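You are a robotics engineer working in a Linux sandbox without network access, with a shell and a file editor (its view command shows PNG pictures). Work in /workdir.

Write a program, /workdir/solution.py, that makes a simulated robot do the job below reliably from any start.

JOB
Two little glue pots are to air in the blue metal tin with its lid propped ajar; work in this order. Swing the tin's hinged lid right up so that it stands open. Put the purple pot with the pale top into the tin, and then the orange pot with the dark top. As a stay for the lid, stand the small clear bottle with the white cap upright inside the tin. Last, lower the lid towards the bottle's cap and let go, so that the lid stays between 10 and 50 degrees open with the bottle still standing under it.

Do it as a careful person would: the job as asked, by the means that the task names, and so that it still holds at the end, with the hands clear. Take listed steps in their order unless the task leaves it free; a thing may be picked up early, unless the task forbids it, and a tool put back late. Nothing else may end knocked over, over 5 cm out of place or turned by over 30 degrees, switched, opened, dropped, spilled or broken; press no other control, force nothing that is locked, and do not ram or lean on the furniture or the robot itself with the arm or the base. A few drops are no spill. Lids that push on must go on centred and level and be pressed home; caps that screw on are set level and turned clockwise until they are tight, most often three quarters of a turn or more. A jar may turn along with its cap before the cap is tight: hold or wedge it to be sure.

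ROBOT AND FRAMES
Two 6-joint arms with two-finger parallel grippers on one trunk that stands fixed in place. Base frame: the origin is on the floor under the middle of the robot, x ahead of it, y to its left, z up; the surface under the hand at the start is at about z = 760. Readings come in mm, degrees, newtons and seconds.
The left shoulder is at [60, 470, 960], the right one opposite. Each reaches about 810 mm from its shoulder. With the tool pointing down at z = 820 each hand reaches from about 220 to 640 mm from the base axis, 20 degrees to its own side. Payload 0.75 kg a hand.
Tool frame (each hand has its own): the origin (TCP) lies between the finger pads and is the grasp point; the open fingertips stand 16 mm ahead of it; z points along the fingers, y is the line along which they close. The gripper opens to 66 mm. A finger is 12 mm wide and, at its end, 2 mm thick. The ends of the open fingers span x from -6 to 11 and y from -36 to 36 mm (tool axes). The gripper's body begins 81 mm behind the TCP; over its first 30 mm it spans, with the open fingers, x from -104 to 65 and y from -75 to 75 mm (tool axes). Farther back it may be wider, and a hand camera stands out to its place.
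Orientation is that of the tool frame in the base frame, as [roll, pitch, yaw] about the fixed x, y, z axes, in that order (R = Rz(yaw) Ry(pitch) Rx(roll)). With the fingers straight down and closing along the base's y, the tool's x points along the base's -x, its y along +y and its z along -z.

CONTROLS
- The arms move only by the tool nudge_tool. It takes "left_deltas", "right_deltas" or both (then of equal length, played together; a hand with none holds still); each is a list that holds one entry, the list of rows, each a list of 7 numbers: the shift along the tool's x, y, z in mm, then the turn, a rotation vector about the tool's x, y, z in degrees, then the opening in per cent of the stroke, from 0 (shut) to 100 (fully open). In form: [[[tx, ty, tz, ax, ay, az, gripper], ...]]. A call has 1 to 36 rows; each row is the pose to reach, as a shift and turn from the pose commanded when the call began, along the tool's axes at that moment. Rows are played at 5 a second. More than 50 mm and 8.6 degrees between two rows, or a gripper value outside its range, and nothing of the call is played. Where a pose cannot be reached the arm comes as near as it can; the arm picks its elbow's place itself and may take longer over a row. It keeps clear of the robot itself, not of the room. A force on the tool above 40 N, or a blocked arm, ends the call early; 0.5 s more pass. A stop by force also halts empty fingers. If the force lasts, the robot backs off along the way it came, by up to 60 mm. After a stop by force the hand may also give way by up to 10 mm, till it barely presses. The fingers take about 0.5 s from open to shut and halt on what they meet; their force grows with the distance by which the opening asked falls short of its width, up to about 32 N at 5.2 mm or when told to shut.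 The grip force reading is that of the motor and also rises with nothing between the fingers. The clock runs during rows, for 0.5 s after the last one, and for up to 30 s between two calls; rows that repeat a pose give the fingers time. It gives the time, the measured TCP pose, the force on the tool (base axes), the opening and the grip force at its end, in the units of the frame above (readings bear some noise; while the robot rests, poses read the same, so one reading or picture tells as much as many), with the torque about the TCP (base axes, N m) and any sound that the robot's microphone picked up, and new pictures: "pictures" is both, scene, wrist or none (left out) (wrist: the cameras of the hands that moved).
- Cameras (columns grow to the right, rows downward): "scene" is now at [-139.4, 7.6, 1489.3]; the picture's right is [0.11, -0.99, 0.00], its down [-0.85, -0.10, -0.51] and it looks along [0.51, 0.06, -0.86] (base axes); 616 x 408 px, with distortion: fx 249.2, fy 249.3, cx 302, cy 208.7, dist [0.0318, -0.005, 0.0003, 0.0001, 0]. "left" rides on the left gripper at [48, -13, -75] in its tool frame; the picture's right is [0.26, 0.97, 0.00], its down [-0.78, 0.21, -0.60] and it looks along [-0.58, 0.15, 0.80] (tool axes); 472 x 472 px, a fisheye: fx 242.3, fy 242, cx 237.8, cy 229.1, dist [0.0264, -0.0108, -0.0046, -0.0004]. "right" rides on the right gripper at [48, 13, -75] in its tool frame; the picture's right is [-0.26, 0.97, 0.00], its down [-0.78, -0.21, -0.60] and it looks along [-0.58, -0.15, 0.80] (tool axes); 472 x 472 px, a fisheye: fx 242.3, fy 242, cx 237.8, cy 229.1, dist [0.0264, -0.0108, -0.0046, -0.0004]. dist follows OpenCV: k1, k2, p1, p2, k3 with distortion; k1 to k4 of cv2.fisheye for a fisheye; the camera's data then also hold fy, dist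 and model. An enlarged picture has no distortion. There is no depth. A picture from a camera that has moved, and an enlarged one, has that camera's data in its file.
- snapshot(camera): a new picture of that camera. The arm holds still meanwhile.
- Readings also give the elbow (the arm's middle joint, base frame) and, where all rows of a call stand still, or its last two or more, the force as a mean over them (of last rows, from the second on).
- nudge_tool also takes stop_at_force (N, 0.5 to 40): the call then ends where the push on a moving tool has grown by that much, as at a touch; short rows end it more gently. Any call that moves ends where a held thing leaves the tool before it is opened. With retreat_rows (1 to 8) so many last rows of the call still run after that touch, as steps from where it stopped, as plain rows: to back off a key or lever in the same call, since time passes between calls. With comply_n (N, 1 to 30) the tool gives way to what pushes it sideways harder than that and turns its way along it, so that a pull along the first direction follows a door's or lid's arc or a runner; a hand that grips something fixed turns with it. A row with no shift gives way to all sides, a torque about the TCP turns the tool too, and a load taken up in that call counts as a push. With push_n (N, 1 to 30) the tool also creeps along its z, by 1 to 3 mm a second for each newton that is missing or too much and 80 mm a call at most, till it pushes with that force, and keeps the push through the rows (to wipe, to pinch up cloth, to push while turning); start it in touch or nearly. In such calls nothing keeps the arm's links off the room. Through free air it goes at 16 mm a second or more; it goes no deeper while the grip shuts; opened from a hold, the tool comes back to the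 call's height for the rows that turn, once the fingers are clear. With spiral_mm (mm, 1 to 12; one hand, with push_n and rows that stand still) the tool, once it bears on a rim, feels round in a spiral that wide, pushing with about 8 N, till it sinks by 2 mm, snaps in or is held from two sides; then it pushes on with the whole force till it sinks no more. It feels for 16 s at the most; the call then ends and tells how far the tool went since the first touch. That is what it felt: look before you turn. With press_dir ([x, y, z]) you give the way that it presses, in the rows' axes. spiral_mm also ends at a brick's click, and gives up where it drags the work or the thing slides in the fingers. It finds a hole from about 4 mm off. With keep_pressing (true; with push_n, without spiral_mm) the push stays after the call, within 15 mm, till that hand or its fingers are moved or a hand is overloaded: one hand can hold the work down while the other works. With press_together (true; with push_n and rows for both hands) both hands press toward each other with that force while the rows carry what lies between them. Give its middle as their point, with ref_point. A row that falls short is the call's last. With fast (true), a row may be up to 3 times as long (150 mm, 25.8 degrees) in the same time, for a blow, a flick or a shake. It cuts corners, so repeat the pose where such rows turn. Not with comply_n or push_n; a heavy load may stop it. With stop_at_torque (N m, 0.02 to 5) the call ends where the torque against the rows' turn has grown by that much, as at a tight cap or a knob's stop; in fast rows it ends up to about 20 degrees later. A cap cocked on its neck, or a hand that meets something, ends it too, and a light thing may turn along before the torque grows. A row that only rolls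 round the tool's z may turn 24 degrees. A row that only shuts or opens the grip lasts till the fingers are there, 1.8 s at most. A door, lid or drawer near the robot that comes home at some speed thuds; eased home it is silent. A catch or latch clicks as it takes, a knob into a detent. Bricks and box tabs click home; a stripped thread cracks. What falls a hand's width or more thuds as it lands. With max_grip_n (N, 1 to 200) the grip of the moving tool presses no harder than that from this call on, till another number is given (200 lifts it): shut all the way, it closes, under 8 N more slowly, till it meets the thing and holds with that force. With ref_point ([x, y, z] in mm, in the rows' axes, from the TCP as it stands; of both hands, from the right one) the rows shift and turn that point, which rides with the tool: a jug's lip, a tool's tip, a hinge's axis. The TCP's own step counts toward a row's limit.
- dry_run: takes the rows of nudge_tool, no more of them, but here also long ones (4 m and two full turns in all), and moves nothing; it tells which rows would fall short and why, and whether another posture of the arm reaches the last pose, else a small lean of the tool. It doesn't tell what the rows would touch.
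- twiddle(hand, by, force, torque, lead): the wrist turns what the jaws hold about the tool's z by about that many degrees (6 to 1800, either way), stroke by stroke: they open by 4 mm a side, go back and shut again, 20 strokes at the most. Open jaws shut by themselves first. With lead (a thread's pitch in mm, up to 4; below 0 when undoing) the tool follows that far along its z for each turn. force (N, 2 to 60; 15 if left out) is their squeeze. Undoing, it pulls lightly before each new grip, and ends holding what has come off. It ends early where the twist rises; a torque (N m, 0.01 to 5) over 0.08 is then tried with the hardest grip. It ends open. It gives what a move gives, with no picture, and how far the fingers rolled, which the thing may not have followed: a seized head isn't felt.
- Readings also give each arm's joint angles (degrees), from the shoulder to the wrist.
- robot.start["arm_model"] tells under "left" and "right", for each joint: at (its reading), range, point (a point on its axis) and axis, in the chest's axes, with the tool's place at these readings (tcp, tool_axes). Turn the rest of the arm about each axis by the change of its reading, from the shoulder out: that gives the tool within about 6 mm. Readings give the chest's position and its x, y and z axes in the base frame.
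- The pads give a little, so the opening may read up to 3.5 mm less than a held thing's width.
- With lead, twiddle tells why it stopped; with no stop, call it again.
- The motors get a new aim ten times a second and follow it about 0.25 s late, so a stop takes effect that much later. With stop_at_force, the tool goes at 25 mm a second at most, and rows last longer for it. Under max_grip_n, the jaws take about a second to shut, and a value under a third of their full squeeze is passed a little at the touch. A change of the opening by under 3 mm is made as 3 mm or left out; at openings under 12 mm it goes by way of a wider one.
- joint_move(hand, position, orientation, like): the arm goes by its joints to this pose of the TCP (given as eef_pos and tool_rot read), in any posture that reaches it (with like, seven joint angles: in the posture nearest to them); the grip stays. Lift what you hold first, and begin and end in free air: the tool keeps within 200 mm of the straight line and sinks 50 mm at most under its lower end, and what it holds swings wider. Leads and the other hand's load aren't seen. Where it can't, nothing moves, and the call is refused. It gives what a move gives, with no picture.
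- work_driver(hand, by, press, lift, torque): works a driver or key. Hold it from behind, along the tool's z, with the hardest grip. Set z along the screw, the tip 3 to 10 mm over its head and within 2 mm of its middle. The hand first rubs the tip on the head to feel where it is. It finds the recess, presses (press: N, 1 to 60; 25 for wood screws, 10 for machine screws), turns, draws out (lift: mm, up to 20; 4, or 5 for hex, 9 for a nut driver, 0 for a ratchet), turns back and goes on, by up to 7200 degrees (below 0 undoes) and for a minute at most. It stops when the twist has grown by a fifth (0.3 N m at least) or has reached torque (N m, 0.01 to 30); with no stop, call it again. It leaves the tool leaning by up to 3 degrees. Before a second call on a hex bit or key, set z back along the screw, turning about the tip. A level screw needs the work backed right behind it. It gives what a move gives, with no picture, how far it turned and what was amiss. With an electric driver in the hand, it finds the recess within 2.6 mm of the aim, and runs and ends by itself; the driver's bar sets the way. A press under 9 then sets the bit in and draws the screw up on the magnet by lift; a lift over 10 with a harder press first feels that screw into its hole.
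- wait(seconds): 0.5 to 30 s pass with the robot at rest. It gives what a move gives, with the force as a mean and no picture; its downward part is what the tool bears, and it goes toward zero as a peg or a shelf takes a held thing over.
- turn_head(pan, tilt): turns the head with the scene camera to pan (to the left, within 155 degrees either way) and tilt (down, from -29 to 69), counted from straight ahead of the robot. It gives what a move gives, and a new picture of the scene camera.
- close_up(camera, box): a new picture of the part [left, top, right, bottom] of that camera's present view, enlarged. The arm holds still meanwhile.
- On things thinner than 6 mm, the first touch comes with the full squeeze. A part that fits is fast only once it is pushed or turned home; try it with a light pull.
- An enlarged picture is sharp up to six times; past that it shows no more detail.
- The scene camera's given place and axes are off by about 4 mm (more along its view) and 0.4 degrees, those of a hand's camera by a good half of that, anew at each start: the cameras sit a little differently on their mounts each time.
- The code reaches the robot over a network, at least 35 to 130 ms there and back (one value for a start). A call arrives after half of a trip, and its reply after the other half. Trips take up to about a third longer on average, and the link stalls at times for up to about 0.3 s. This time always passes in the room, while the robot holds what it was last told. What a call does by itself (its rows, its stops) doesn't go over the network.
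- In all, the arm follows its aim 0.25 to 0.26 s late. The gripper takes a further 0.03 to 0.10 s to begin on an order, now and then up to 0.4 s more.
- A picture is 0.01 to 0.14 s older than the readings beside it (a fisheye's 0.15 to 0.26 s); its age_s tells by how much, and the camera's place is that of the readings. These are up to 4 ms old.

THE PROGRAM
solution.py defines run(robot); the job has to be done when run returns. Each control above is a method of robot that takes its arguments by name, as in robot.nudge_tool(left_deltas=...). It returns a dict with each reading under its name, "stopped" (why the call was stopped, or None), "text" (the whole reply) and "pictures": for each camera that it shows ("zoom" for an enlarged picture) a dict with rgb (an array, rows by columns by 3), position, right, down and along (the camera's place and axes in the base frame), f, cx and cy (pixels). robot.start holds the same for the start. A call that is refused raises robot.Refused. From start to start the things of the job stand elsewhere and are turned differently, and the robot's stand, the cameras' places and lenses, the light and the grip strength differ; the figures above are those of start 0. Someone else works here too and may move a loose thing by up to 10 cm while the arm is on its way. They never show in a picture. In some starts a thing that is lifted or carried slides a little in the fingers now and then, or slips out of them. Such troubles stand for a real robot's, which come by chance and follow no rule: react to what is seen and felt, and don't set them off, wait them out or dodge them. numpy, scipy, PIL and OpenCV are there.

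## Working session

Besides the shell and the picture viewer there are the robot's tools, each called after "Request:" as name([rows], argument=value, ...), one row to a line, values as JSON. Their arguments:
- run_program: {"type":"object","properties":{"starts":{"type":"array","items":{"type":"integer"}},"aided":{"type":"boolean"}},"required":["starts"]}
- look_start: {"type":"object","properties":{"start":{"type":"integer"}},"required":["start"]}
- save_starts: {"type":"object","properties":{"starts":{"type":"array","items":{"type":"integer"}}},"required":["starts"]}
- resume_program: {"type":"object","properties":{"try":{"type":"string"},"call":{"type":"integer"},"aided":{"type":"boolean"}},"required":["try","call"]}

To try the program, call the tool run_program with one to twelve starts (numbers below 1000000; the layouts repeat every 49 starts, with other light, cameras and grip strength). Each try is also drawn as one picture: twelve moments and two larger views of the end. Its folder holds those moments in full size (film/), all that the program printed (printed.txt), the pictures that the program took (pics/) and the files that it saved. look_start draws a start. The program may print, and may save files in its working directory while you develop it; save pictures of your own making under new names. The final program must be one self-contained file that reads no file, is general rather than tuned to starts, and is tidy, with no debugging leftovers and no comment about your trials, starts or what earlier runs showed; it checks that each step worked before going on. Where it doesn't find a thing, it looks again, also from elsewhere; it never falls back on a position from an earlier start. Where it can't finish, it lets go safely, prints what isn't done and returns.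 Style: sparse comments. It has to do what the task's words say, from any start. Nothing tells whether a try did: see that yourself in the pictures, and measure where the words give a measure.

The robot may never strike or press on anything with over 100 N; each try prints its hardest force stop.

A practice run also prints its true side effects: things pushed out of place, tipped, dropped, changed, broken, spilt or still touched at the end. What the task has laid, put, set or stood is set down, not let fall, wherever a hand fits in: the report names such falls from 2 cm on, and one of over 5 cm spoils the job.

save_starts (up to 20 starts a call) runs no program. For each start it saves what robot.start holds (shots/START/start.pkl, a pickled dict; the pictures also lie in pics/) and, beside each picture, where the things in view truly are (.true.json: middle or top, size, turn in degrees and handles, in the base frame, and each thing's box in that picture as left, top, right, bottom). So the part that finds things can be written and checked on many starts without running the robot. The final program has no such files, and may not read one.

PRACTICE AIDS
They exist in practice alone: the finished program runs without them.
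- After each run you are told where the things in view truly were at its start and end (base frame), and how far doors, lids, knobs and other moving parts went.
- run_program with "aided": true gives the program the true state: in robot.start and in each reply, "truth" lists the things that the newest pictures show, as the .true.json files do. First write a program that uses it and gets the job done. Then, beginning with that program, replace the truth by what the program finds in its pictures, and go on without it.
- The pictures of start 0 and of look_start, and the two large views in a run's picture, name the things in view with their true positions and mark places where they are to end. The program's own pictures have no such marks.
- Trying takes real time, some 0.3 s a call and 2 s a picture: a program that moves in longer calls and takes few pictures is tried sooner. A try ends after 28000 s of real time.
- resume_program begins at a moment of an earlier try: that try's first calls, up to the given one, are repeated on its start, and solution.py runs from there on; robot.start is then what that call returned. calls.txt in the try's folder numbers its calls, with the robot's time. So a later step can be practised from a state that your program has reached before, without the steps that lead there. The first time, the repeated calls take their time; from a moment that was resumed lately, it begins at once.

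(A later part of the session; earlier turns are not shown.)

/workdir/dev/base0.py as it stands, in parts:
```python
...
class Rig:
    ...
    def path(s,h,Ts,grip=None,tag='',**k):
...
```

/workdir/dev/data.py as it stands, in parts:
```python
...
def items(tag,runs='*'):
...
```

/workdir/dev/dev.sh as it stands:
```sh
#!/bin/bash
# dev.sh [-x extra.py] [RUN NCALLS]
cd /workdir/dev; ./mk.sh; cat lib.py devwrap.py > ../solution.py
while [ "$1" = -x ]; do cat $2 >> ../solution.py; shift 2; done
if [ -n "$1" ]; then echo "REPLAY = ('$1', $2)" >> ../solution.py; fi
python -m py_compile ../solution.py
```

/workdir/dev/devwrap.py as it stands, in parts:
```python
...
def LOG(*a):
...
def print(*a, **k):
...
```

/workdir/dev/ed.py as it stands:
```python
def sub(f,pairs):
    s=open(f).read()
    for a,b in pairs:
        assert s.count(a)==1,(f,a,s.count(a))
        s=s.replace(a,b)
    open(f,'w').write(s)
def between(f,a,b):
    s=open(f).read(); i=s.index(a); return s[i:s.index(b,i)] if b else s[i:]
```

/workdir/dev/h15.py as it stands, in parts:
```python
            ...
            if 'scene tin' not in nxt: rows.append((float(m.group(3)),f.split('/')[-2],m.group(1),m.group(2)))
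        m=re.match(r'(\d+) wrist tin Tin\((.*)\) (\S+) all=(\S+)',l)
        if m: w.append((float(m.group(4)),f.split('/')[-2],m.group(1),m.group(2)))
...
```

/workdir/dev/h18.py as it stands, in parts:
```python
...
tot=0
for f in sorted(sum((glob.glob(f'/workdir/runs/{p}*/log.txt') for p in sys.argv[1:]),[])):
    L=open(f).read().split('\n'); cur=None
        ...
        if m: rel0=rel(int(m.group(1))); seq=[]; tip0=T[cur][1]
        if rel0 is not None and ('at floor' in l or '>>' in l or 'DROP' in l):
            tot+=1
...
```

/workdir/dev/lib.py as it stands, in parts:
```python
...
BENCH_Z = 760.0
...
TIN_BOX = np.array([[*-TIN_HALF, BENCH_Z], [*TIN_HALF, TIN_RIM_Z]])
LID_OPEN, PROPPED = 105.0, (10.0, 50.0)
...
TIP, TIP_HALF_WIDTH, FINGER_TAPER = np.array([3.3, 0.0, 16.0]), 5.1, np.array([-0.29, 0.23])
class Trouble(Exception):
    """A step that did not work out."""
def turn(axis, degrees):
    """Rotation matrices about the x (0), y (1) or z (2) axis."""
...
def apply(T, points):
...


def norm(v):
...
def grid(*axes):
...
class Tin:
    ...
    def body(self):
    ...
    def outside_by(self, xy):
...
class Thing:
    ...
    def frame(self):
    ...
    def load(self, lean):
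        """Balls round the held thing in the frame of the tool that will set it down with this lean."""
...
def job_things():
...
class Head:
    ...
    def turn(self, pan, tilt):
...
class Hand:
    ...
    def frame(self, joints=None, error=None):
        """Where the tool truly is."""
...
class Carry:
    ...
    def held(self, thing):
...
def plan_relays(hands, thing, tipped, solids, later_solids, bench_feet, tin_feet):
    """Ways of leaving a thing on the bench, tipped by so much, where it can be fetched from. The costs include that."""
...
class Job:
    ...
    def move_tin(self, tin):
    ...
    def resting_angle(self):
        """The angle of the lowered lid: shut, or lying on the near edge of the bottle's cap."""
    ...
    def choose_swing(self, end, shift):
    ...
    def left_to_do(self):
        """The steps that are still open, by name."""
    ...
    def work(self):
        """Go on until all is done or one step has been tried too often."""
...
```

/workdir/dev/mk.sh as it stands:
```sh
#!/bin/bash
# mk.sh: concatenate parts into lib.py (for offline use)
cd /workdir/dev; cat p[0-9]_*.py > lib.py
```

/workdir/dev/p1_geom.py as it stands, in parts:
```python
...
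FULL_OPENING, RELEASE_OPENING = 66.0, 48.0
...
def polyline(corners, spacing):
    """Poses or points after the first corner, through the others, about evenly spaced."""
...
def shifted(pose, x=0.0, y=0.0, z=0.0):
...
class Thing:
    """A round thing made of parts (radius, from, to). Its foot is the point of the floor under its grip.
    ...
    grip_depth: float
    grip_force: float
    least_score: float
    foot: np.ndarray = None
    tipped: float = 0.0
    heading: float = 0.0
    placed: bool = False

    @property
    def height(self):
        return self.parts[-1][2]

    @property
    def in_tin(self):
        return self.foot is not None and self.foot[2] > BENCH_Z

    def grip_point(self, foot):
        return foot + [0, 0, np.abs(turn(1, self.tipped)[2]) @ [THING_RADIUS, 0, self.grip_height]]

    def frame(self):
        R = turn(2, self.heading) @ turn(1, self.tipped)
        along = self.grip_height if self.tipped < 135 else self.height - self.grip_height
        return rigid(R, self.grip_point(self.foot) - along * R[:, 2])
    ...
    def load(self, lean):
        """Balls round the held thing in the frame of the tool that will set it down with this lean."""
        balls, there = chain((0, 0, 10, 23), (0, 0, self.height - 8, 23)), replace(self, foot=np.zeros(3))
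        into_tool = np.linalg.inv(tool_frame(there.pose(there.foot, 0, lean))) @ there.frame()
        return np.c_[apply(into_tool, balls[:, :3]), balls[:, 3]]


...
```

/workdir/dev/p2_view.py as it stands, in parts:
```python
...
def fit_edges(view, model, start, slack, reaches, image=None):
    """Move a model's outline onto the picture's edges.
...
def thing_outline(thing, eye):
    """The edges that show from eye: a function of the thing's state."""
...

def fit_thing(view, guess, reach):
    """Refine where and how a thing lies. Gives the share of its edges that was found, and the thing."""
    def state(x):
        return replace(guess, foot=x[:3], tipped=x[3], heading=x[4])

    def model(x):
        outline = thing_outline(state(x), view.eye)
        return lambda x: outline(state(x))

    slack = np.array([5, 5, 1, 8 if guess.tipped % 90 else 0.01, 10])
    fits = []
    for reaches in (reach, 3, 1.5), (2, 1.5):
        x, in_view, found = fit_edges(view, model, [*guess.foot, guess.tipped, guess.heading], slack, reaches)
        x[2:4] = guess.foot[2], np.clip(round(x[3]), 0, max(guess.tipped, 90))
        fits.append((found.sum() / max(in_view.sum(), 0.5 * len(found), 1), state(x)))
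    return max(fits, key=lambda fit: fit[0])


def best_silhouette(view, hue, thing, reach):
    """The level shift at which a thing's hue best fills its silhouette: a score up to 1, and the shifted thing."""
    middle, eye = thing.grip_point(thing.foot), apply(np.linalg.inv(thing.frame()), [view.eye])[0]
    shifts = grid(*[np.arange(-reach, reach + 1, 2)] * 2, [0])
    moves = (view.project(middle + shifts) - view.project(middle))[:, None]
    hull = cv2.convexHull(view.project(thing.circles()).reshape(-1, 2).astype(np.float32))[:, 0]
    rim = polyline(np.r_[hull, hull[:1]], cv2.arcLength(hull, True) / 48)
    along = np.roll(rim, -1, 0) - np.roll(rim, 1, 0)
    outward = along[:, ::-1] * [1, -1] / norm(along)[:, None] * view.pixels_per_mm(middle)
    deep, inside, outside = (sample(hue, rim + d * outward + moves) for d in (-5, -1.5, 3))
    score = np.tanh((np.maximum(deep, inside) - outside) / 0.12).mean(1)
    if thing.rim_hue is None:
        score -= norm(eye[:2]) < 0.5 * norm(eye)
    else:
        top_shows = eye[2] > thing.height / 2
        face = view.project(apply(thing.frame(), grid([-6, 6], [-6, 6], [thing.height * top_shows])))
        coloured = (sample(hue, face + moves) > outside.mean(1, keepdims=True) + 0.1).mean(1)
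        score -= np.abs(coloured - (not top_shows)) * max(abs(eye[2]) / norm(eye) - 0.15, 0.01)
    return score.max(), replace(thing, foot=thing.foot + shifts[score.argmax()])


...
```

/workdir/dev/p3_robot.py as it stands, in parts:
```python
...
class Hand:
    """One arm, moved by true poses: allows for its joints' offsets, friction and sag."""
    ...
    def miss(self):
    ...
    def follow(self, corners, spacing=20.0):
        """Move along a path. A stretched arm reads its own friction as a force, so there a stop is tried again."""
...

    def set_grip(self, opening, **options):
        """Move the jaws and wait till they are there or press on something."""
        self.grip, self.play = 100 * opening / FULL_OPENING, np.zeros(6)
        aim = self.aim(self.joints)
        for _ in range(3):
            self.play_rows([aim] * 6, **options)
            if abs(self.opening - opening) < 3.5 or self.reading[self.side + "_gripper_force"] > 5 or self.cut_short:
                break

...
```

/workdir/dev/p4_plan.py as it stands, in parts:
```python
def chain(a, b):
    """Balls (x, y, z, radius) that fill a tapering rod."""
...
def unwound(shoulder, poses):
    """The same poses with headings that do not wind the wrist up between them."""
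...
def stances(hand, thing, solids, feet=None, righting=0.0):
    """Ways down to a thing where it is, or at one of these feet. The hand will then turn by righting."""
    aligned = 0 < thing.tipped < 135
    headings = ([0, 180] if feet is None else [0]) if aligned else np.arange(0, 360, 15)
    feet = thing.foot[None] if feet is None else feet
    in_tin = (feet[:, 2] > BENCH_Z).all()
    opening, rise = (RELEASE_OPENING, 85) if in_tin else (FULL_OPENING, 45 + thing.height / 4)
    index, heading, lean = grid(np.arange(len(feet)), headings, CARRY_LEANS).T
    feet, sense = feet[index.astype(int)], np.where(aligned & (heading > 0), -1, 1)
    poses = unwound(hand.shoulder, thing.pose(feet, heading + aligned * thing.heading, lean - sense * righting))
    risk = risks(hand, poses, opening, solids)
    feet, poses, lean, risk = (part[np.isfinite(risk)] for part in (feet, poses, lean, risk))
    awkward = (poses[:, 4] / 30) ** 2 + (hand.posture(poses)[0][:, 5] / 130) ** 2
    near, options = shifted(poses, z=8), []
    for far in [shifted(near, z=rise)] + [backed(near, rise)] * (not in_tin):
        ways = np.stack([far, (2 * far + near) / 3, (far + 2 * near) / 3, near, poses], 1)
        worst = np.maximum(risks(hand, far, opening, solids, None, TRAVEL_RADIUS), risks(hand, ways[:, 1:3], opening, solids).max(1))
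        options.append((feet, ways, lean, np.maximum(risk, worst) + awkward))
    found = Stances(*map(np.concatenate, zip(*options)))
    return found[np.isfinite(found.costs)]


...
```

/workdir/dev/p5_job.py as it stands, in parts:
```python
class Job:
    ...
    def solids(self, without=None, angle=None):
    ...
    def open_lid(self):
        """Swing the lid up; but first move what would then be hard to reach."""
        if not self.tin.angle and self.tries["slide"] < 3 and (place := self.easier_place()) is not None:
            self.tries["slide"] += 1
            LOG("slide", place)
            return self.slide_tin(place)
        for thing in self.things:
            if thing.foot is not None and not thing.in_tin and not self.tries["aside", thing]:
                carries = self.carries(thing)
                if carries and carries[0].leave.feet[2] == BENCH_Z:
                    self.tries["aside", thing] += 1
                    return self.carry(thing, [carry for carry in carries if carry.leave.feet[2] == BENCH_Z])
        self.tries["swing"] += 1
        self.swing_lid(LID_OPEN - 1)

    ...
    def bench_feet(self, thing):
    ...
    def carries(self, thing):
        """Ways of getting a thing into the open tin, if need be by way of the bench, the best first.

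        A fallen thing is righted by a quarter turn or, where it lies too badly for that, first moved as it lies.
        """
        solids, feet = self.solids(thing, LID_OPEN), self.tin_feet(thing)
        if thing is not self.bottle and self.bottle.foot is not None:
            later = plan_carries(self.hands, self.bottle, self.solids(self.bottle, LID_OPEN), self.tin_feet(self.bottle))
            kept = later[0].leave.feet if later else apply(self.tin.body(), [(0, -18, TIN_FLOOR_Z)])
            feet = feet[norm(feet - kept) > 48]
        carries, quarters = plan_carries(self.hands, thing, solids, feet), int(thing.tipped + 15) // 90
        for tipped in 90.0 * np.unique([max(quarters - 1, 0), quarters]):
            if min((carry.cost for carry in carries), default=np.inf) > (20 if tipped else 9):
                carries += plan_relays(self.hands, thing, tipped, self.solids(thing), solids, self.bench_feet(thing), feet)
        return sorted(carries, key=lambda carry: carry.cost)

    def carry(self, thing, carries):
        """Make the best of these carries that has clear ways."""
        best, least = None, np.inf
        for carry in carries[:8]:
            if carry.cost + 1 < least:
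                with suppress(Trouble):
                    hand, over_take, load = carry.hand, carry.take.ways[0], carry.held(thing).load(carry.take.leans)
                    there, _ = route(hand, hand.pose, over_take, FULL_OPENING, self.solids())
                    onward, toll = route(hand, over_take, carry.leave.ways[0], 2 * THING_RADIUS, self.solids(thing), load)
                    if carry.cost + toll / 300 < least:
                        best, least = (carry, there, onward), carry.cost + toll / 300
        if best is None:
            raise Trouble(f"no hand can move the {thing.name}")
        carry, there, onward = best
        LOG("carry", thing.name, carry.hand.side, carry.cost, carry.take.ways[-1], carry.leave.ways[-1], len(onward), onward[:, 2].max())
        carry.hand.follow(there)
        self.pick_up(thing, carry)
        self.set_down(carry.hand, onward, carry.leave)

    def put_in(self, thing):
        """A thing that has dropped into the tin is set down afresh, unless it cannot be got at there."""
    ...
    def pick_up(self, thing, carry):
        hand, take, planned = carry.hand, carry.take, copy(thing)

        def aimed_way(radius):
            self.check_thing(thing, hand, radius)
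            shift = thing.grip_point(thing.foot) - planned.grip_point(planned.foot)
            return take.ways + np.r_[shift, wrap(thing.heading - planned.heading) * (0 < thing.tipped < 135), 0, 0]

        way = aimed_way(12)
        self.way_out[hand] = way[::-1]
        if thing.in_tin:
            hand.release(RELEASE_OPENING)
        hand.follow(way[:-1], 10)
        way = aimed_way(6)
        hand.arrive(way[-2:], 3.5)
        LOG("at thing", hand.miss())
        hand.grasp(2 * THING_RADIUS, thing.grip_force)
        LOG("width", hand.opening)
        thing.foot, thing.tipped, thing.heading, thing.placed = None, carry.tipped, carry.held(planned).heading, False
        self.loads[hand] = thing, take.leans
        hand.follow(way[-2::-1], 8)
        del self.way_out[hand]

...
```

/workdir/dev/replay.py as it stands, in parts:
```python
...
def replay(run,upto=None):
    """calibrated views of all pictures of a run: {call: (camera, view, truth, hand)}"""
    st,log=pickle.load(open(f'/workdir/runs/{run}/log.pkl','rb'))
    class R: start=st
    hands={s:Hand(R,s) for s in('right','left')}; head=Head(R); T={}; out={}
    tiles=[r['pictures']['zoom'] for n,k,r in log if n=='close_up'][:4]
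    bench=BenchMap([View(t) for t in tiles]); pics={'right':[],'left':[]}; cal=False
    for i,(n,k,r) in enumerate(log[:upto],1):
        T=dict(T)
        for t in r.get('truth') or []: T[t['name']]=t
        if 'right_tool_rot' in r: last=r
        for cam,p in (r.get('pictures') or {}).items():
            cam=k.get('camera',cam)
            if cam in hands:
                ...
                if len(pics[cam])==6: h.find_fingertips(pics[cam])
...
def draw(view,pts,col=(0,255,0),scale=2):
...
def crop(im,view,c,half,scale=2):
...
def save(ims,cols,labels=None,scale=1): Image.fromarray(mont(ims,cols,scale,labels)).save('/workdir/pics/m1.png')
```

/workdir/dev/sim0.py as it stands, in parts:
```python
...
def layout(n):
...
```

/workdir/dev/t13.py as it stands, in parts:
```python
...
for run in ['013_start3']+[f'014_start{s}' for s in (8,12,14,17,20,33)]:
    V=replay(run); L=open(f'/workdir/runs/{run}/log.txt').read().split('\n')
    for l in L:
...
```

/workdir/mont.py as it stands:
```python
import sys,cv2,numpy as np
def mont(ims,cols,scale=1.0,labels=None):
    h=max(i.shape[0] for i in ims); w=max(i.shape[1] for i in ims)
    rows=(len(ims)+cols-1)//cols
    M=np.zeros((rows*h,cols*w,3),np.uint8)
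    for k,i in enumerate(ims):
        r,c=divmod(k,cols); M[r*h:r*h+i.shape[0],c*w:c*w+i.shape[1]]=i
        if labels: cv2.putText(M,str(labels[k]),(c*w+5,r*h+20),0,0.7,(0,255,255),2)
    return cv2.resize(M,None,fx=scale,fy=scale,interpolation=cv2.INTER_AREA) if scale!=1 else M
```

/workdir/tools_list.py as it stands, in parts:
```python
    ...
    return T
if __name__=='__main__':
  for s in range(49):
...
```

```bash
cd /workdir/dev && cat >> p2_view.py <<'E'
E
cat > /tmp/e.py <<'E'
import sys; sys.path.insert(0,'/workdir/dev')
from ed import *
f='p2_view.py'
sub(f,[
(between(f,"def fit_thing","def best_silhouette"),
'''def fit_outline(view, guess, slack, reaches):
    """Refine a thing's foot, tipping and heading. Gives the share of its edges that was found, and the thing."""
    def state(x):
        return replace(guess, foot=x[:3], tipped=x[3], heading=x[4])

    def model(x):
        outline = thing_outline(state(x), view.eye)
        return lambda x: outline(state(x))

    x, in_view, found = fit_edges(view, model, [*guess.foot, guess.tipped, guess.heading], np.array(slack), reaches)
    return found.sum() / max(in_view.sum(), 0.5 * len(found), 1), state(x)


def fit_thing(view, guess, reach):
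    """Refine where and how a thing lies on its floor."""
    slack = [5, 5, 1, 8 if guess.tipped % 90 else 0.01, 10]
    share, thing = max((fit_outline(view, guess, slack, reaches) for reaches in ((reach, 3, 1.5), (2, 1.5))), key=lambda fit: fit[0])
    thing.foot[2], thing.tipped = guess.foot[2], np.clip(round(thing.tipped), 0, max(guess.tipped, 90))
    return share, thing


def fit_held(view, gripped):
    """How a thing that was gripped upright now sits between the fingers."""
    fits = []
    for drop, tipped in grid(np.arange(0, 26, 4.0), [0, -12, 12]):
        guess = replace(gripped, foot=gripped.foot - [0, 0, drop], tipped=tipped)
        share, thing = fit_outline(view, guess, [2, 2, 4, 3, 0.01], (3, 1.5, 1))
        fits.append((share - drop / 200 - abs(tipped) / 200, thing))
        if share > 0.85:
            break
    return max(fits, key=lambda fit: fit[0])


'''),
])
E
python /tmp/e.py; ./mk.sh; cat > h19.py <<'E'
# collect wrist views with a held thing -> sets/held.pkl
from replay import *
import glob,re
out=[]
for run in [r.split('/')[-1] for p in sys.argv[2:] for r in sorted(glob.glob(f'/workdir/runs/{p}*'))]:
    try: L=open(f'/workdir/runs/{run}/log.txt').read().split('\n'); st,log=pickle.load(open(f'/workdir/runs/{run}/log.pkl','rb'))
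    except Exception: continue
    want=[]; held=False
    for l in L:
        m=re.match(r'(\d+) carry (.*?) (right|left) \S+ \[(.*?)\] \[(.*?)\]',l)
        if m: cur=m.group(2); a,b=(np.array(g.split(),float) for g in m.groups()[3:])
        if ' width' in l: held=abs(a[4]-b[4])<1
        if 'at floor' in l or '>>' in l: held=False
        m=re.match(r'(\d+) wrist tin',l)
        if m and held: want.append((int(m.group(1)),cur,b))
    del log
    if not want: continue
    V=replay(run,want[-1][0])
    for i,cur,b in want:
        cam,view,T,hand=V[i]; view.rgb=view.rgb.astype(np.uint8); view.clear=view.clear.astype(np.uint8)
        out.append((run,i,cur,b,view,hand.frame()))
pickle.dump(out,open(f'sets/{sys.argv[1]}.pkl','wb')); print(len(out))
E
(python h19.py heldA 025 021 & python h19.py heldB 023; wait)
```

```text
37
34
```

```bash
cd /workdir/dev && cat > h20.py <<'E'
from replay import *
D=sum((pickle.load(open(f'sets/{n}.pkl','rb')) for n in sys.argv[1:]),[])
th={t.name:t for t in job_things()}; ims=[];lab=[];R={}
for run,i,cur,b,view,F in D:
    view.rgb=view.rgb.astype(np.float32); view.clear=view.clear.astype(np.float32)
    t=th[cur]; g=apply(F,[TIP-[0,0,t.grip_depth]])[0]
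    nom=replace(t,foot=g-[0,0,t.grip_height],heading=b[3]); t0=time.time()
    share,fit=fit_held(view,nom); d=turn(2,-b[3])@(fit.foot-nom.foot)
    R.setdefault(cur,[]).append((share,*d,fit.tipped))
    odd=share<0.8 or abs(d[2])>3 or abs(fit.tipped)>4
    if odd: print(run,i,cur,f'lean {b[4]:.0f} share {share:.2f}',d,f'tip {fit.tipped:.1f} {time.time()-t0:.1f}s')
    if odd and len(ims)<12:
        im=draw(view,thing_outline(fit,view.eye)(fit)[0],scale=1.5); im[cv2.resize(view.clear,im.shape[1::-1])<.5]//=2
        ims.append(crop(im,view,g,150,1.5)); lab.append(f'{run[-3:]} {i} {share:.2f}')
for k,v in R.items(): print(k,len(v),np.median(v,0).round(2).tolist(),np.std(v,0).round(2).tolist())
save(ims,4,lab)
E
python h20.py heldA heldB
```

```text
025_start263 90 purple pot lean 0 share 1.00 [ 1.4 -0.7 -3.5] tip 3.8 0.0s
025_start264 72 purple pot lean 0 share 1.00 [ 2.3 -0.7 -4.3] tip 4.2 0.0s
025_start265 95 orange pot lean -30 share 1.00 [-1.8 -1.  -4.5] tip 0.0 0.0s
025_start267 90 purple pot lean 20 share 1.00 [ 2.9 -0.6 -3.1] tip -0.3 0.0s
025_start267 131 bottle lean 20 share 0.86 [-0.4  0.2 -3.5] tip 5.0 0.0s
025_start270 181 purple pot lean 0 share 1.00 [ 1.4 -0.8 -3.9] tip 3.8 0.0s
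025_start270 224 bottle lean 35 share 0.96 [-0.9 -0.2 -3.4] tip 0.9 0.0s
021_start232 92 orange pot lean -15 share 1.00 [ 1.  -1.2 -7.7] tip -3.6 0.0s
021_start233 70 purple pot lean 0 share 0.97 [ 2.1 -0.4 -3.5] tip -1.5 0.0s
021_start236 71 purple pot lean 0 share 1.00 [-0.9  0.2  1.2] tip -5.0 0.0s
021_start238 94 orange pot lean -15 share 1.00 [ 2.2 -0.7 -5.1] tip 1.4 0.0s
023_start240 85 purple pot lean 0 share 0.95 [-0.4  0.3 -0.3] tip -4.9 0.0s
023_start240 106 orange pot lean 0 share 1.00 [ 1.  -0.6 -4.1] tip 4.3 0.0s
023_start247 74 purple pot lean 10 share 1.00 [ 2.  -0.1 -2.9] tip -5.0 0.0s
023_start250 70 purple pot lean 0 share 0.97 [ 1.1 -0.3 -2.8] tip -4.5 0.0s
023_start251 71 purple pot lean 0 share 0.92 [0.  0.4 0.4] tip -4.5 0.0s
023_start251 91 orange pot lean 0 share 1.00 [ 2.4 -0.3 -3.9] tip 4.1 0.0s
023_start252 113 orange pot lean -15 share 1.00 [ 1.7 -1.4 -9.4] tip -4.4 0.0s
023_start252 135 bottle lean 20 share 0.78 [ 1.7 -0.4  0.9] tip -11.0 0.7s
023_start253 114 orange pot lean 0 share 0.97 [ 1.4 -0.4 -3.8] tip 3.7 0.0s
023_start255 82 purple pot lean -30 share 1.00 [ -0.8  -0.7 -10.7] tip 0.0 0.0s
023_start256 74 purple pot lean 0 share 0.97 [ 2.5 -0.3 -4.6] tip -4.7 0.0s
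purple pot 25 [1.0, 0.96, -0.23, 0.36, -0.86] [0.02, 1.2, 0.31, 2.92, 2.95]
orange pot 24 [1.0, 1.0, -0.24, -0.84, 0.06] [0.01, 1.33, 0.39, 2.92, 2.42]
bottle 22 [0.97, 0.4, 0.13, 0.65, -0.16] [0.06, 1.0, 0.25, 1.38, 2.74]
```

View /workdir/pics/m1.png

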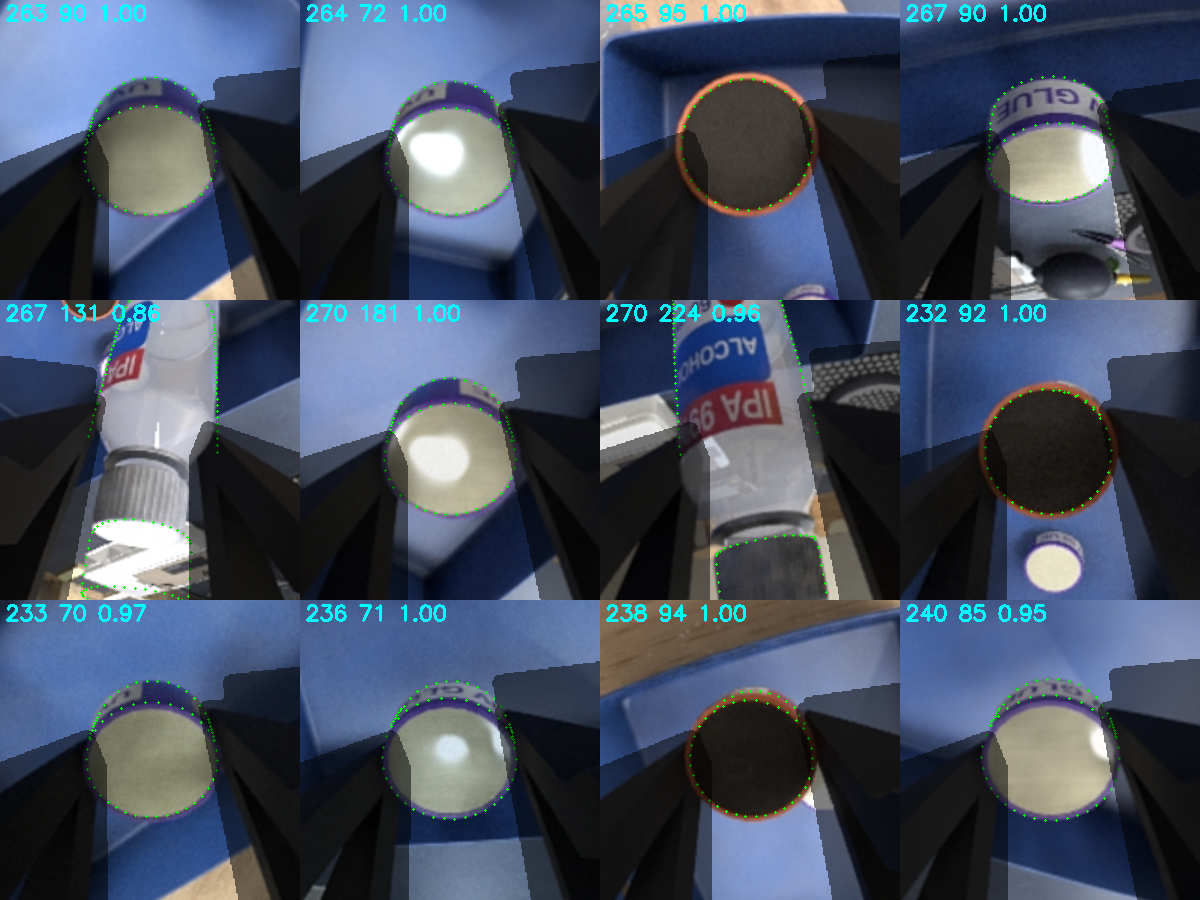

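```bash
cd /workdir/dev && cat > /tmp/e.py <<'E'
import sys; sys.path.insert(0,'/workdir/dev')
from ed import *
f='p2_view.py'
sub(f,[(between(f,"def fit_outline","def best_silhouette"),between('bak2/p2_view.py',"def fit_thing","def best_silhouette"))])
f='p1_geom.py'
sub(f,[
('''        """Balls round the held thing in the frame of the tool that will set it down with this lean."""
        balls, there = chain((0, 0, 10, 23), (0, 0, self.height - 8, 23)), replace(self, foot=np.zeros(3))
''','''        """Balls round the held thing in the frame of the tool that will set it down with this lean."""
        balls, there = chain((0, 0, 15 - self.most_slide, 23), (0, 0, self.height - 8, 23)), replace(self, foot=np.zeros(3))
'''),
('''    @property
    def in_tin(self):''','''    @property
    def most_slide(self):
        """How far it can slide down between the fingers and still be held."""
        return 4 + self.height / 4

    @property
    def in_tin(self):'''),
])
f='p4_plan.py'
sub(f,[("    opening, rise = (RELEASE_OPENING, 85) if in_tin else (FULL_OPENING, 45 + thing.height / 4)\n",
"    opening, rise = RELEASE_OPENING if in_tin else FULL_OPENING, thing.most_slide + (76 if in_tin else 41)\n")])
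f='p3_robot.py'
sub(f,[('''    def set_grip(self''','''    def touch_down(self, pose):
        """Sink to a pose in small steps, or only till the floor bears what is held."""
        for step in polyline([self.pose, pose], 5):
            before = self.frame()[2, 3]
            self.follow([step], 3)
            LOG("sink", self.miss(), before - self.frame()[2, 3])
            if self.miss()[2] < -3 and before - self.frame()[2, 3] < 2:
                break

    def set_grip(self''')])
f='p5_job.py'
sub(f,[('''        hand.follow(way[:-1], 10)
        hand.follow([shifted(way[-1], z=-1)], 3)
''','''        hand.follow([*way[:-1][way[:-1, 2] > way[-1, 2] + thing.most_slide], way[-2 - (thing.most_slide > 9)]], 10)
        hand.touch_down(shifted(way[-1], z=-1))
''')])
E
sed -n '/^def stances/,/^@dataclass/p' p4_plan.py
```

```text
def stances(hand, thing, solids, feet=None, righting=0.0):
    """Ways down to a thing where it is, or at one of these feet. The hand will then turn by righting."""
    aligned = 0 < thing.tipped < 135
    headings = ([0, 180] if feet is None else [0]) if aligned else np.arange(0, 360, 15)
    feet = thing.foot[None] if feet is None else feet
    in_tin = (feet[:, 2] > BENCH_Z).all()
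    opening, rise = (RELEASE_OPENING, 85) if in_tin else (FULL_OPENING, 45 + thing.height / 4)
    index, heading, lean = grid(np.arange(len(feet)), headings, CARRY_LEANS).T
    feet, sense = feet[index.astype(int)], np.where(aligned & (heading > 0), -1, 1)
    poses = unwound(hand.shoulder, thing.pose(feet, heading + aligned * thing.heading, lean - sense * righting))
    risk = risks(hand, poses, opening, solids)
    feet, poses, lean, risk = (part[np.isfinite(risk)] for part in (feet, poses, lean, risk))
    awkward = (poses[:, 4] / 30) ** 2 + (hand.posture(poses)[0][:, 5] / 130) ** 2
    near, options = shifted(poses, z=8), []
    for far in [shifted(near, z=rise)] + [backed(near, rise)] * (not in_tin):
        ways = np.stack([far, (2 * far + near) / 3, (far + 2 * near) / 3, near, poses], 1)
        worst = np.maximum(risks(hand, far, opening, solids, None, TRAVEL_RADIUS), risks(hand, ways[:, 1:3], opening, solids).max(1))
        options.append((feet, ways, lean, np.maximum(risk, worst) + awkward))
    found = Stances(*map(np.concatenate, zip(*options)))
    return found[np.isfinite(found.costs)]


@dataclass
```

```bash
cd /workdir/dev && grep -c "fit_held\|most_slide\|touch_down" p[1-5]_*.py; cat > /tmp/e.py <<'E'
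import sys; sys.path.insert(0,'/workdir/dev')
from ed import *
f='p2_view.py'
sub(f,[(between(f,"def fit_outline","def best_silhouette"),between('bak2/p2_view.py',"def fit_thing","def best_silhouette"))])
f='p1_geom.py'
sub(f,[
("chain((0, 0, 10, 23), (0, 0, self.height - 8, 23))","chain((0, 0, 18 - self.most_slide, 23), (0, 0, self.height - 8, 23))"),
('''    @property
    def in_tin(self):''','''    @property
    def most_slide(self):
        """How far it can slide down between the fingers and still be held."""
        return 4 + self.height / 4

    @property
    def in_tin(self):'''),
])
f='p4_plan.py'
sub(f,[("    opening, rise = (RELEASE_OPENING, 85) if in_tin else (FULL_OPENING, 45 + thing.height / 4)\n",
"    opening, rise = RELEASE_OPENING if in_tin else FULL_OPENING, thing.most_slide + (76 if in_tin else 41)\n")])
f='p3_robot.py'
sub(f,[('''    def set_grip(self''','''    def touch_down(self, corners, early):
        """Go down a path, the last of it in small steps and only till the floor bears what is held."""
        poses = polyline(unwound(self.shoulder, [self.pose, *corners]), 5)
        high = poses[:, 2] > poses[-1, 2] + early
        self.follow(poses[high], 10)
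        for pose in poses[~high]:
            before = self.frame()[2, 3]
            self.follow([pose], 3)
            LOG("sink", self.miss(), before - self.frame()[2, 3])
            if self.miss()[2] < -3 and before - self.frame()[2, 3] < 2:
                break

    def set_grip(self''')])
f='p5_job.py'
sub(f,[('''        hand.follow(way[:-1], 10)
        hand.follow([shifted(way[-1], z=-1)], 3)
''','''        hand.touch_down([*way, shifted(way[-1], z=-1)], thing.most_slide)
''')])
E
python /tmp/e.py && ./dev.sh && grep -c "fit_held\|most_slide\|touch_down" p[1-5]_*.py
```

```text
p1_geom.py:0
p2_view.py:1
p3_robot.py:0
p4_plan.py:0
p5_job.py:0
p1_geom.py:2
p2_view.py:0
p3_robot.py:1
p4_plan.py:1
p5_job.py:1
```

```bash
cd /workdir/dev && cat > mc.py <<'E'
# offline Monte Carlo of the planner alone: mc.py FIRST LAST [what]   (what: none/tin/pot/bottle/any)
from sim0 import *
import sys,io,contextlib
class Sim(Job):
    def __init__(s,n,rng,what):
        s.hands,tin,P=layout(n); s.robot=type('R',(),{'Refused':KeyError}); s.rng=rng; s.what=what
        s.things=job_things(); s.bottle=s.things[-1]; s.tin=s.home=tin; s.way_out,s.loads,s.tries={},{},Counter(); s.trace=[]
        s.bench=type('B',(),{'is_bare':staticmethod(lambda f:np.ones(len(f),bool))})
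        for t,k in zip(s.things,P): t.foot=np.r_[P[k],BENCH_Z]
        for h in s.hands:
            h.pose=h.rest.astype(float); h.follow=lambda *a,**k:None
    def disturb(s,o):
        if s.what!=o: return
        s.what=None
        for _ in range(200):
            d=s.rng.uniform(50,100)*turn(2,s.rng.uniform(0,360))[:,0]
            if o=='tin':
                t=replace(s.tin,x=s.tin.x+d[0],y=s.tin.y+d[1]); c=apply(t.body(),grid(*TIN_BOX.T))
                ok=all(t.outside_by(x.foot[:2])>25 for x in s.things if not x.in_tin) and c[:,0].min()>225 and not ((c[:,0]>530)&(c[:,1]>s.home.y+230)).any()
                if ok: s.move_tin(t); s.trace.append(f'<tin {t.x:.0f},{t.y:.0f}>'); break
            else:
                th=next(t for t in s.things if t.name==o); f=th.foot+d
                ok=s.tin.outside_by(f[:2])>25 and all(norm(x.foot-f)>42 for x in s.things if x is not th) and 240<f[0]<(505 if o=='bottle' else 550)
                if ok: th.foot=f; s.trace.append(f'<{o} {f[0]:.0f},{f[1]:.0f} gap {s.tin.outside_by(f[:2])-17:.0f}>'); break
        raise Trouble('moved')
    def clear_hands(s): pass
    def survey(s): pass
    def swing_lid(s,end):
        sw,_=s.choose_swing(end,(0,0)); s.disturb('tin'); s.trace.append(f'lid{sw.cost:.0f}'); s.tin=replace(s.tin,angle=LID_OPEN if end>100 else s.resting_angle())
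    def slide_tin(s,p):
        s.choose_swing(0.,p-[s.tin.x,s.tin.y]); s.disturb('tin'); s.trace.append(f'slide{norm(p-[s.tin.x,s.tin.y]):.0f}'); s.move_tin(replace(s.tin,x=p[0],y=p[1]))
    def pick_up(s,t,c):
        s.disturb(t.name); s.c=(t,c)
    def set_down(s,hand,path,leave):
        t,c=s.c; t.foot=leave.feet; t.placed=t.in_tin; s.trace.append(f'{t.name[0]}{"T" if t.in_tin else "b"}{c.cost:.0f}^{path[:,2].max()-760:.0f}')
def trial(k,what):
    rng=np.random.default_rng(k)
    w={'none':None,'tin':'tin','pot':['purple pot','orange pot'][k//49%2 if k>98 else k%2],'bottle':'bottle'}[what]
    s=Sim(k%49,rng,w); t0=time.time(); lib.MOST_TRIES=4
    with contextlib.redirect_stdout(io.StringIO()) as o: s.work()
    bad=bool(s.left_to_do()); msgs=sorted({l.split(': ')[-1] for l in o.getvalue().split('\n') if l and 'moved' not in l})
    return s,f"{'FAIL' if bad else 'ok'} {k} yaw {s.tin.yaw:.0f} {' '.join(s.trace)} {msgs or ''} {time.time()-t0:.0f}s"
if __name__=='__main__':
    ks=range(int(sys.argv[1]),int(sys.argv[2])) if ',' not in sys.argv[1] else map(int,sys.argv[1].strip(',').split(','))
    for k in ks: print(trial(k,sys.argv[3])[1],flush=True)
E
export OMP_NUM_THREADS=1 OPENBLAS_NUM_THREADS=1; (python mc.py 0 25 none > /tmp/n1.txt 2>&1 & python mc.py 25 49 none > /tmp/n2.txt 2>&1; wait); cat /tmp/n1.txt /tmp/n2.txt
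```

```text
Still running in the background as job /tmp/bash_jobs.1000/430f36ab6498 (pid 3182).
```

```bash
cat /tmp/n1.txt /tmp/n2.txt; uptime
```

```text
ok 0 yaw -14 lid1 pT3^125 oT5^122 bT4^197 lid1  25s
ok 1 yaw 5 lid1 pT4^135 oT5^117 bT9^194 lid1  24s
ok 2 yaw 0 lid2 pT6^124 oT9^123 bT4^225 lid1  33s
ok 3 yaw -96 lid1 pT3^121 oT5^137 bT2^193 lid0  22s
ok 4 yaw 11 lid2 pT5^129 oT9^123 bT9^194 lid1  14s
ok 5 yaw -41 lid1 pT3^117 oT4^127 bT5^179 lid1  23s
ok 6 yaw 81 lid1 pT2^130 oT5^130 bT6^192 lid0  22s
ok 7 yaw -12 bb6^139 lid1 pT3^122 oT8^116 bT1^214 lid1  37s
ok 8 yaw 136 lid2 pT8^185 ob18^77 oT9^122 bT1^188 lid1  42s
ok 9 yaw -126 lid1 pT5^143 oT6^130 bT1^178 lid1  18s
ok 10 yaw 162 pb15^91 lid2 pT7^120 ob21^160 oT12^123 bT1^197 lid1  52s
ok 11 yaw 63 lid1 pT3^135 oT3^123 bT7^187 lid1  20s
FAIL 12 yaw 173 lid2 pT8^117 ob17^77 ob15^78 ob15^78 ob15^78  60s
ok 13 yaw -36 lid1 pT4^117 oT4^122 bT7^184 lid1  17s
ok 14 yaw -171 pb12^78 lid1 pT3^130 oT5^156 bT3^179 lid1  31s
ok 15 yaw 28 bb8^139 lid1 pT3^135 oT4^122 bT3^179 lid1  39s
ok 16 yaw 24 bb6^139 lid1 pT3^121 oT6^128 bT2^179 lid1  39s
ok 17 yaw 56 slide25 lid2 pT3^123 oT3^137 bT8^185 lid2  28s
ok 18 yaw -161 slide25 lid2 pT3^137 oT5^152 bT1^178 lid1  33s
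ok 25 yaw 170 lid1 pT3^192 oT7^307 bT4^179 lid1  46s
ok 26 yaw -143 slide25 lid1 pT5^118 oT7^127 bT1^196 lid1  18s
ok 27 yaw 170 lid2 pT8^234 oT4^207 bT3^179 lid1  22s
ok 28 yaw 109 lid1 pT8^137 oT7^122 bT6^179 lid1  26s
ok 29 yaw -146 lid1 pT3^124 oT8^155 bT1^196 lid1  21s
ok 30 yaw 36 lid1 pT4^129 oT4^123 bT8^207 lid1  46s
ok 31 yaw 66 lid1 pT3^121 oT4^130 bT5^187 lid1  15s
ok 32 yaw 165 lid1 pT4^217 oT4^209 bT1^199 lid1  48s
ok 33 yaw 103 slide25 lid2 pT4^118 oT6^128 bT1^183 lid1  24s
ok 34 yaw -87 lid1 pT3^127 oT3^117 bT1^185 lid1  23s
ok 35 yaw 61 lid2 pT3^117 oT3^122 bT6^190 lid1  19s
ok 36 yaw 115 lid1 pT4^126 oT7^116 bT3^195 lid1  22s
ok 37 yaw -121 lid1 pT3^122 oT5^122 bT2^178 lid1  19s
ok 38 yaw 57 bb6^139 lid1 pT3^122 oT4^130 bT4^238 lid1  62s
ok 39 yaw 98 ob10^78 lid1 pT6^126 oT4^117 bT5^179 lid1  28s
ok 40 yaw 95 lid1 pT3^119 oT6^120 bT3^179 lid1  15s
ok 41 yaw 162 lid2 pT3^233 oT7^147 bT4^192 lid1  19s
ok 42 yaw -178 lid1 pT3^216 oT7^288 bT3^179 lid0  32s
ok 43 yaw 18 bb6^139 lid1 pT3^123 oT4^126 bT2^179 lid1  46s
ok 44 yaw 56 slide25 lid1 pT4^134 oT4^130 bT8^185 lid1  31s
 03:32:26 up  2:22,  0 users,  load average: 2.08, 1.86, 1.42
```

```bash
cd /workdir/dev && cat > mcd.py <<'E'
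from mc import *
import lib
_r=lib.route
def r(hand,a,b,o,s,load=None):
    t=time.time()
    try: p,toll=_r(hand,a,b,o,s,load)
    except Trouble:
        print('     route fails',hand.side,load is not None,a,b,f'{time.time()-t:.1f}s',file=sys.stderr); raise
    if load is not None: print('     route',hand.side,a,b,f'toll {toll/300:.1f} top {p[:,2].max():.0f} {time.time()-t:.1f}s',file=sys.stderr)
    return p,toll
lib.route=r
_c=Sim.carry
def c(s,t,cs):
    print(t.name,t.foot,len(cs),[(x.hand.side[0],int(x.take.leans),'T' if x.leave.feet[2]>760 else 'b',round(x.cost,1)) for x in cs[:8]],file=sys.stderr); _c(s,t,cs)
Sim.carry=c
s,l=trial(int(sys.argv[1]),sys.argv[2]); print(l,s.tin)
E
OMP_NUM_THREADS=1 python mcd.py 12 none 2>&1 | sed 's/np.float64//g' | cut -c1-250 | head -30; cat /tmp/n1.txt /tmp/n2.txt | grep -v "^ok"
```

```text
purple pot [ 473. -306.  760.] 9 [('r', 10, 'T', (7.7)), ('r', -15, 'T', (8.1)), ('r', 20, 'T', (8.7)), ('r', 28, 'T', (9.4)), ('r', 0, 'T', (9.5)), ('r', 35, 'T', (11.7)), ('r', 42, 'T', (15.4)), ('r', 48, 'T', (17.9))]
     route right [ 474.5 -305.2  838.4   30.    10.     0. ] [424.3 -28.7 877.4 -15.   10.    0. ] toll 7.0 top 976 2.8s
     route right [ 468.2 -303.2  836.8  150.   -15.     0. ] [417.9 -25.5 875.8 150.  -15.    0. ] toll 4.9 top 877 2.7s
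     route right [ 473.  -306.   838.6   30.    20.     0. ] [445.  -31.  877.6 -15.   20.    0. ] toll 6.2 top 961 2.6s
     route right [ 471.7 -305.7  838.5  -15.    28.     0. ] [441.7 -48.2 877.5 -30.   28.    0. ] toll 9.6 top 1047 1.7s
     route right [ 470.1 -304.4  838.   150.     0.     0. ] [420.3 -25.9 877.  135.    0.    0. ] toll 7.5 top 986 2.5s
     route right [ 470.9 -304.8  838.3  -30.    35.     0. ] [463.  -50.4 877.3 -30.   35.    0. ] toll 11.9 top 1066 1.4s
orange pot [ 432. -219.  760.] 311 [('r', 20, 'T', (10.3)), ('r', 28, 'T', (11.1)), ('r', 35, 'T', (12.7)), ('r', -15, 'T', (14.6)), ('r', 42, 'T', (16.9)), ('r', -15, 'b', (17.1)), ('r', -15, 'b', (17.2)), ('r', -15, 'b', (17.3))]
     route right [ 415.7 -223.4  835.6   15.    20.     0. ] [469.5 -15.9 877.6   0.   20.    0. ] toll 9.7 top 1064 1.7s
     route right [ 408.3 -225.4  832.7   15.    28.     0. ] [464.  -51.  877.5 -30.   28.    0. ] toll 9.9 top 1061 1.7s
     route right [ 429.6 -219.6  838.3   15.    35.     0. ] [463.  -50.4 877.3 -30.   35.    0. ] toll 9.9 top 1067 1.4s
     route right [ 433.4 -224.3  836.8  -75.   -15.     0. ] [376.4 -53.7 875.8  60.  -15.    0. ] toll 12.9 top 1052 1.5s
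     route right [ 428.6 -219.9  837.9   15.    42.     0. ] [458.2 -84.8 876.9 -45.   42.    0. ] toll 9.8 top 1051 1.4s
     route right [ 433.4 -224.3  836.8  -75.   -15.     0. ] [ 397.8 -255.8  836.8  -60.   -15.     0. ] toll 0.2 top 837 0.0s
orange pot [ 395. -251.  760.] 337 [('r', 20, 'T', (9.4)), ('r', 28, 'T', (10.3)), ('r', 35, 'T', (11.8)), ('r', -15, 'T', (12.8)), ('r', 0, 'b', (15.1)), ('r', 0, 'b', (15.1)), ('r', 0, 'b', (15.2)), ('r', 0, 'b', (15.3))]
     route right [ 395.  -251.   838.6   -0.    20.     0. ] [469.5 -15.9 877.6   0.   20.    0. ] toll 11.1 top 1066 1.5s
     route right [ 393.7 -250.7  838.5  -15.    28.     0. ] [464.  -51.  877.5 -30.   28.    0. ] toll 8.9 top 1048 1.7s
     route right [ 392.6 -250.4  838.3  -15.    35.     0. ] [463.  -50.4 877.3 -30.   35.    0. ] toll 8.8 top 1047 1.7s
     route right [ 400.3 -249.6  836.8   15.   -15.     0. ] [376.4 -53.7 875.8  60.  -15.    0. ] toll 10.8 top 1048 1.3s
     route right [ 398.2 -250.1  838.    15.     0.     0. ] [ 398.2 -250.1  838.    15.     0.     0. ] toll 0.0 top 838 0.0s
orange pot [ 395. -251.  760.] 337 [('r', 20, 'T', (9.4)), ('r', 28, 'T', (10.3)), ('r', 35, 'T', (11.8)), ('r', -15, 'T', (12.8)), ('r', 0, 'b', (15.1)), ('r', 0, 'b', (15.1)), ('r', 0, 'b', (15.2)), ('r', 0, 'b', (15.3))]
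     route right [ 395.  -251.   838.6   -0.    20.     0. ] [469.5 -15.9 877.6   0.   20.    0. ] toll 11.1 top 1066 1.6s
     route right [ 393.7 -250.7  838.5  -15.    28.     0. ] [464.  -51.  877.5 -30.   28.    0. ] toll 8.9 top 1048 1.5s
     route right [ 392.6 -250.4  838.3  -15.    35.     0. ] [463.  -50.4 877.3 -30.   35.    0. ] toll 8.8 top 1047 1.8s
     route right [ 400.3 -249.6  836.8   15.   -15.     0. ] [376.4 -53.7 875.8  60.  -15.    0. ] toll 10.8 top 1048 1.5s
     route right [ 398.2 -250.1  838.    15.     0.     0. ] [ 398.2 -250.1  838.    15.     0.     0. ] toll 0.0 top 838 0.0s
orange pot [ 395. -251.  760.] 337 [('r', 20, 'T', (9.4)), ('r', 28, 'T', (10.3)), ('r', 35, 'T', (11.8)), ('r', -15, 'T', (12.8)), ('r', 0, 'b', (15.1)), ('r', 0, 'b', (15.1)), ('r', 0, 'b', (15.2)), ('r', 0, 'b', (15.3))]
     route right [ 395.  -251.   838.6   -0.    20.     0. ] [469.5 -15.9 877.6   0.   20.    0. ] toll 11.1 top 1066 1.7s
     route right [ 393.7 -250.7  838.5  -15.    28.     0. ] [464.  -51.  877.5 -30.   28.    0. ] toll 8.9 top 1048 1.6s
     route right [ 392.6 -250.4  838.3  -15.    35.     0. ] [463.  -50.4 877.3 -30.   35.    0. ] toll 8.8 top 1047 1.6s
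FAIL 12 yaw 173 lid2 pT8^117 ob17^77 ob15^78 ob15^78 ob15^78  60s
```

```bash
cd /workdir/dev && cat > /tmp/e.py <<'E'
import sys; sys.path.insert(0,'/workdir/dev')
from ed import *
f='p5_job.py'
sub(f,[
('''                carries += plan_relays(self.hands, thing, tipped, self.solids(thing), solids, self.bench_feet(thing), feet)
''','''                relays = plan_relays(self.hands, thing, tipped, self.solids(thing), solids, self.bench_feet(thing), feet)
                carries += [replace(relay, cost=relay.cost + 10 * self.tries["aside", thing]) for relay in relays]
'''),
('''                    self.tries["aside", thing] += 1
''',''),
('''        self.set_down(carry.hand, onward, carry.leave)
''','''        self.set_down(carry.hand, onward, carry.leave)
        self.tries["aside", thing] += not (thing.in_tin or thing.tipped)
'''),
])
E
python /tmp/e.py && ./dev.sh && cat > mc2.py <<'E'
# quick feasibility of disturbed places: mc2.py FIRST LAST what
from mc import *
for k in range(int(sys.argv[1]),int(sys.argv[2])):
    rng=np.random.default_rng(k); what=sys.argv[3]
    w=['purple pot','orange pot'][k//49%2] if what=='pot' else what
    s=Sim(k%49,rng,w); t0=time.time()
    with suppress(Trouble): s.disturb(w)
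    s.tin=replace(s.tin,angle=LID_OPEN); t=next(t for t in s.things if t.name==w)
    if w!='purple pot':
        for o in s.things[:s.things.index(t)]: o.foot=None
    c=s.carries(t)
    print('ok' if c else 'FAIL',k,f'yaw {s.tin.yaw:.0f} at {s.tin.x:.0f},{s.tin.y:.0f}',*s.trace,f'{c[0].cost:.0f}' if c else '',f'{time.time()-t0:.0f}s',flush=True)
E
export OMP_NUM_THREADS=1 OPENBLAS_NUM_THREADS=1; (timeout 500 python mc2.py 0 147 pot > /tmp/n1.txt 2>&1 & timeout 500 python mc2.py 147 294 pot > /tmp/n2.txt 2>&1; wait); cat /tmp/n1.txt /tmp/n2.txt | grep -c ok;  cat /tmp/n1.txt /tmp/n2.txt | grep -v "^ok"
```

```text
288
FAIL 67 yaw -161 at 471,-52 <orange pot 506,-216 gap 65>  2s
FAIL 89 yaw 95 at 436,-98 <orange pot 505,-258 gap 29>  3s
FAIL 176 yaw -146 at 445,-147 <orange pot 535,-267 gap 48>  3s
FAIL 263 yaw -161 at 471,-52 <orange pot 506,-222 gap 70>  2s
FAIL 265 yaw -116 at 430,-18 <orange pot 531,-169 gap 55>  3s
FAIL 285 yaw 95 at 436,-98 <orange pot 513,-241 gap 13>  3s
```

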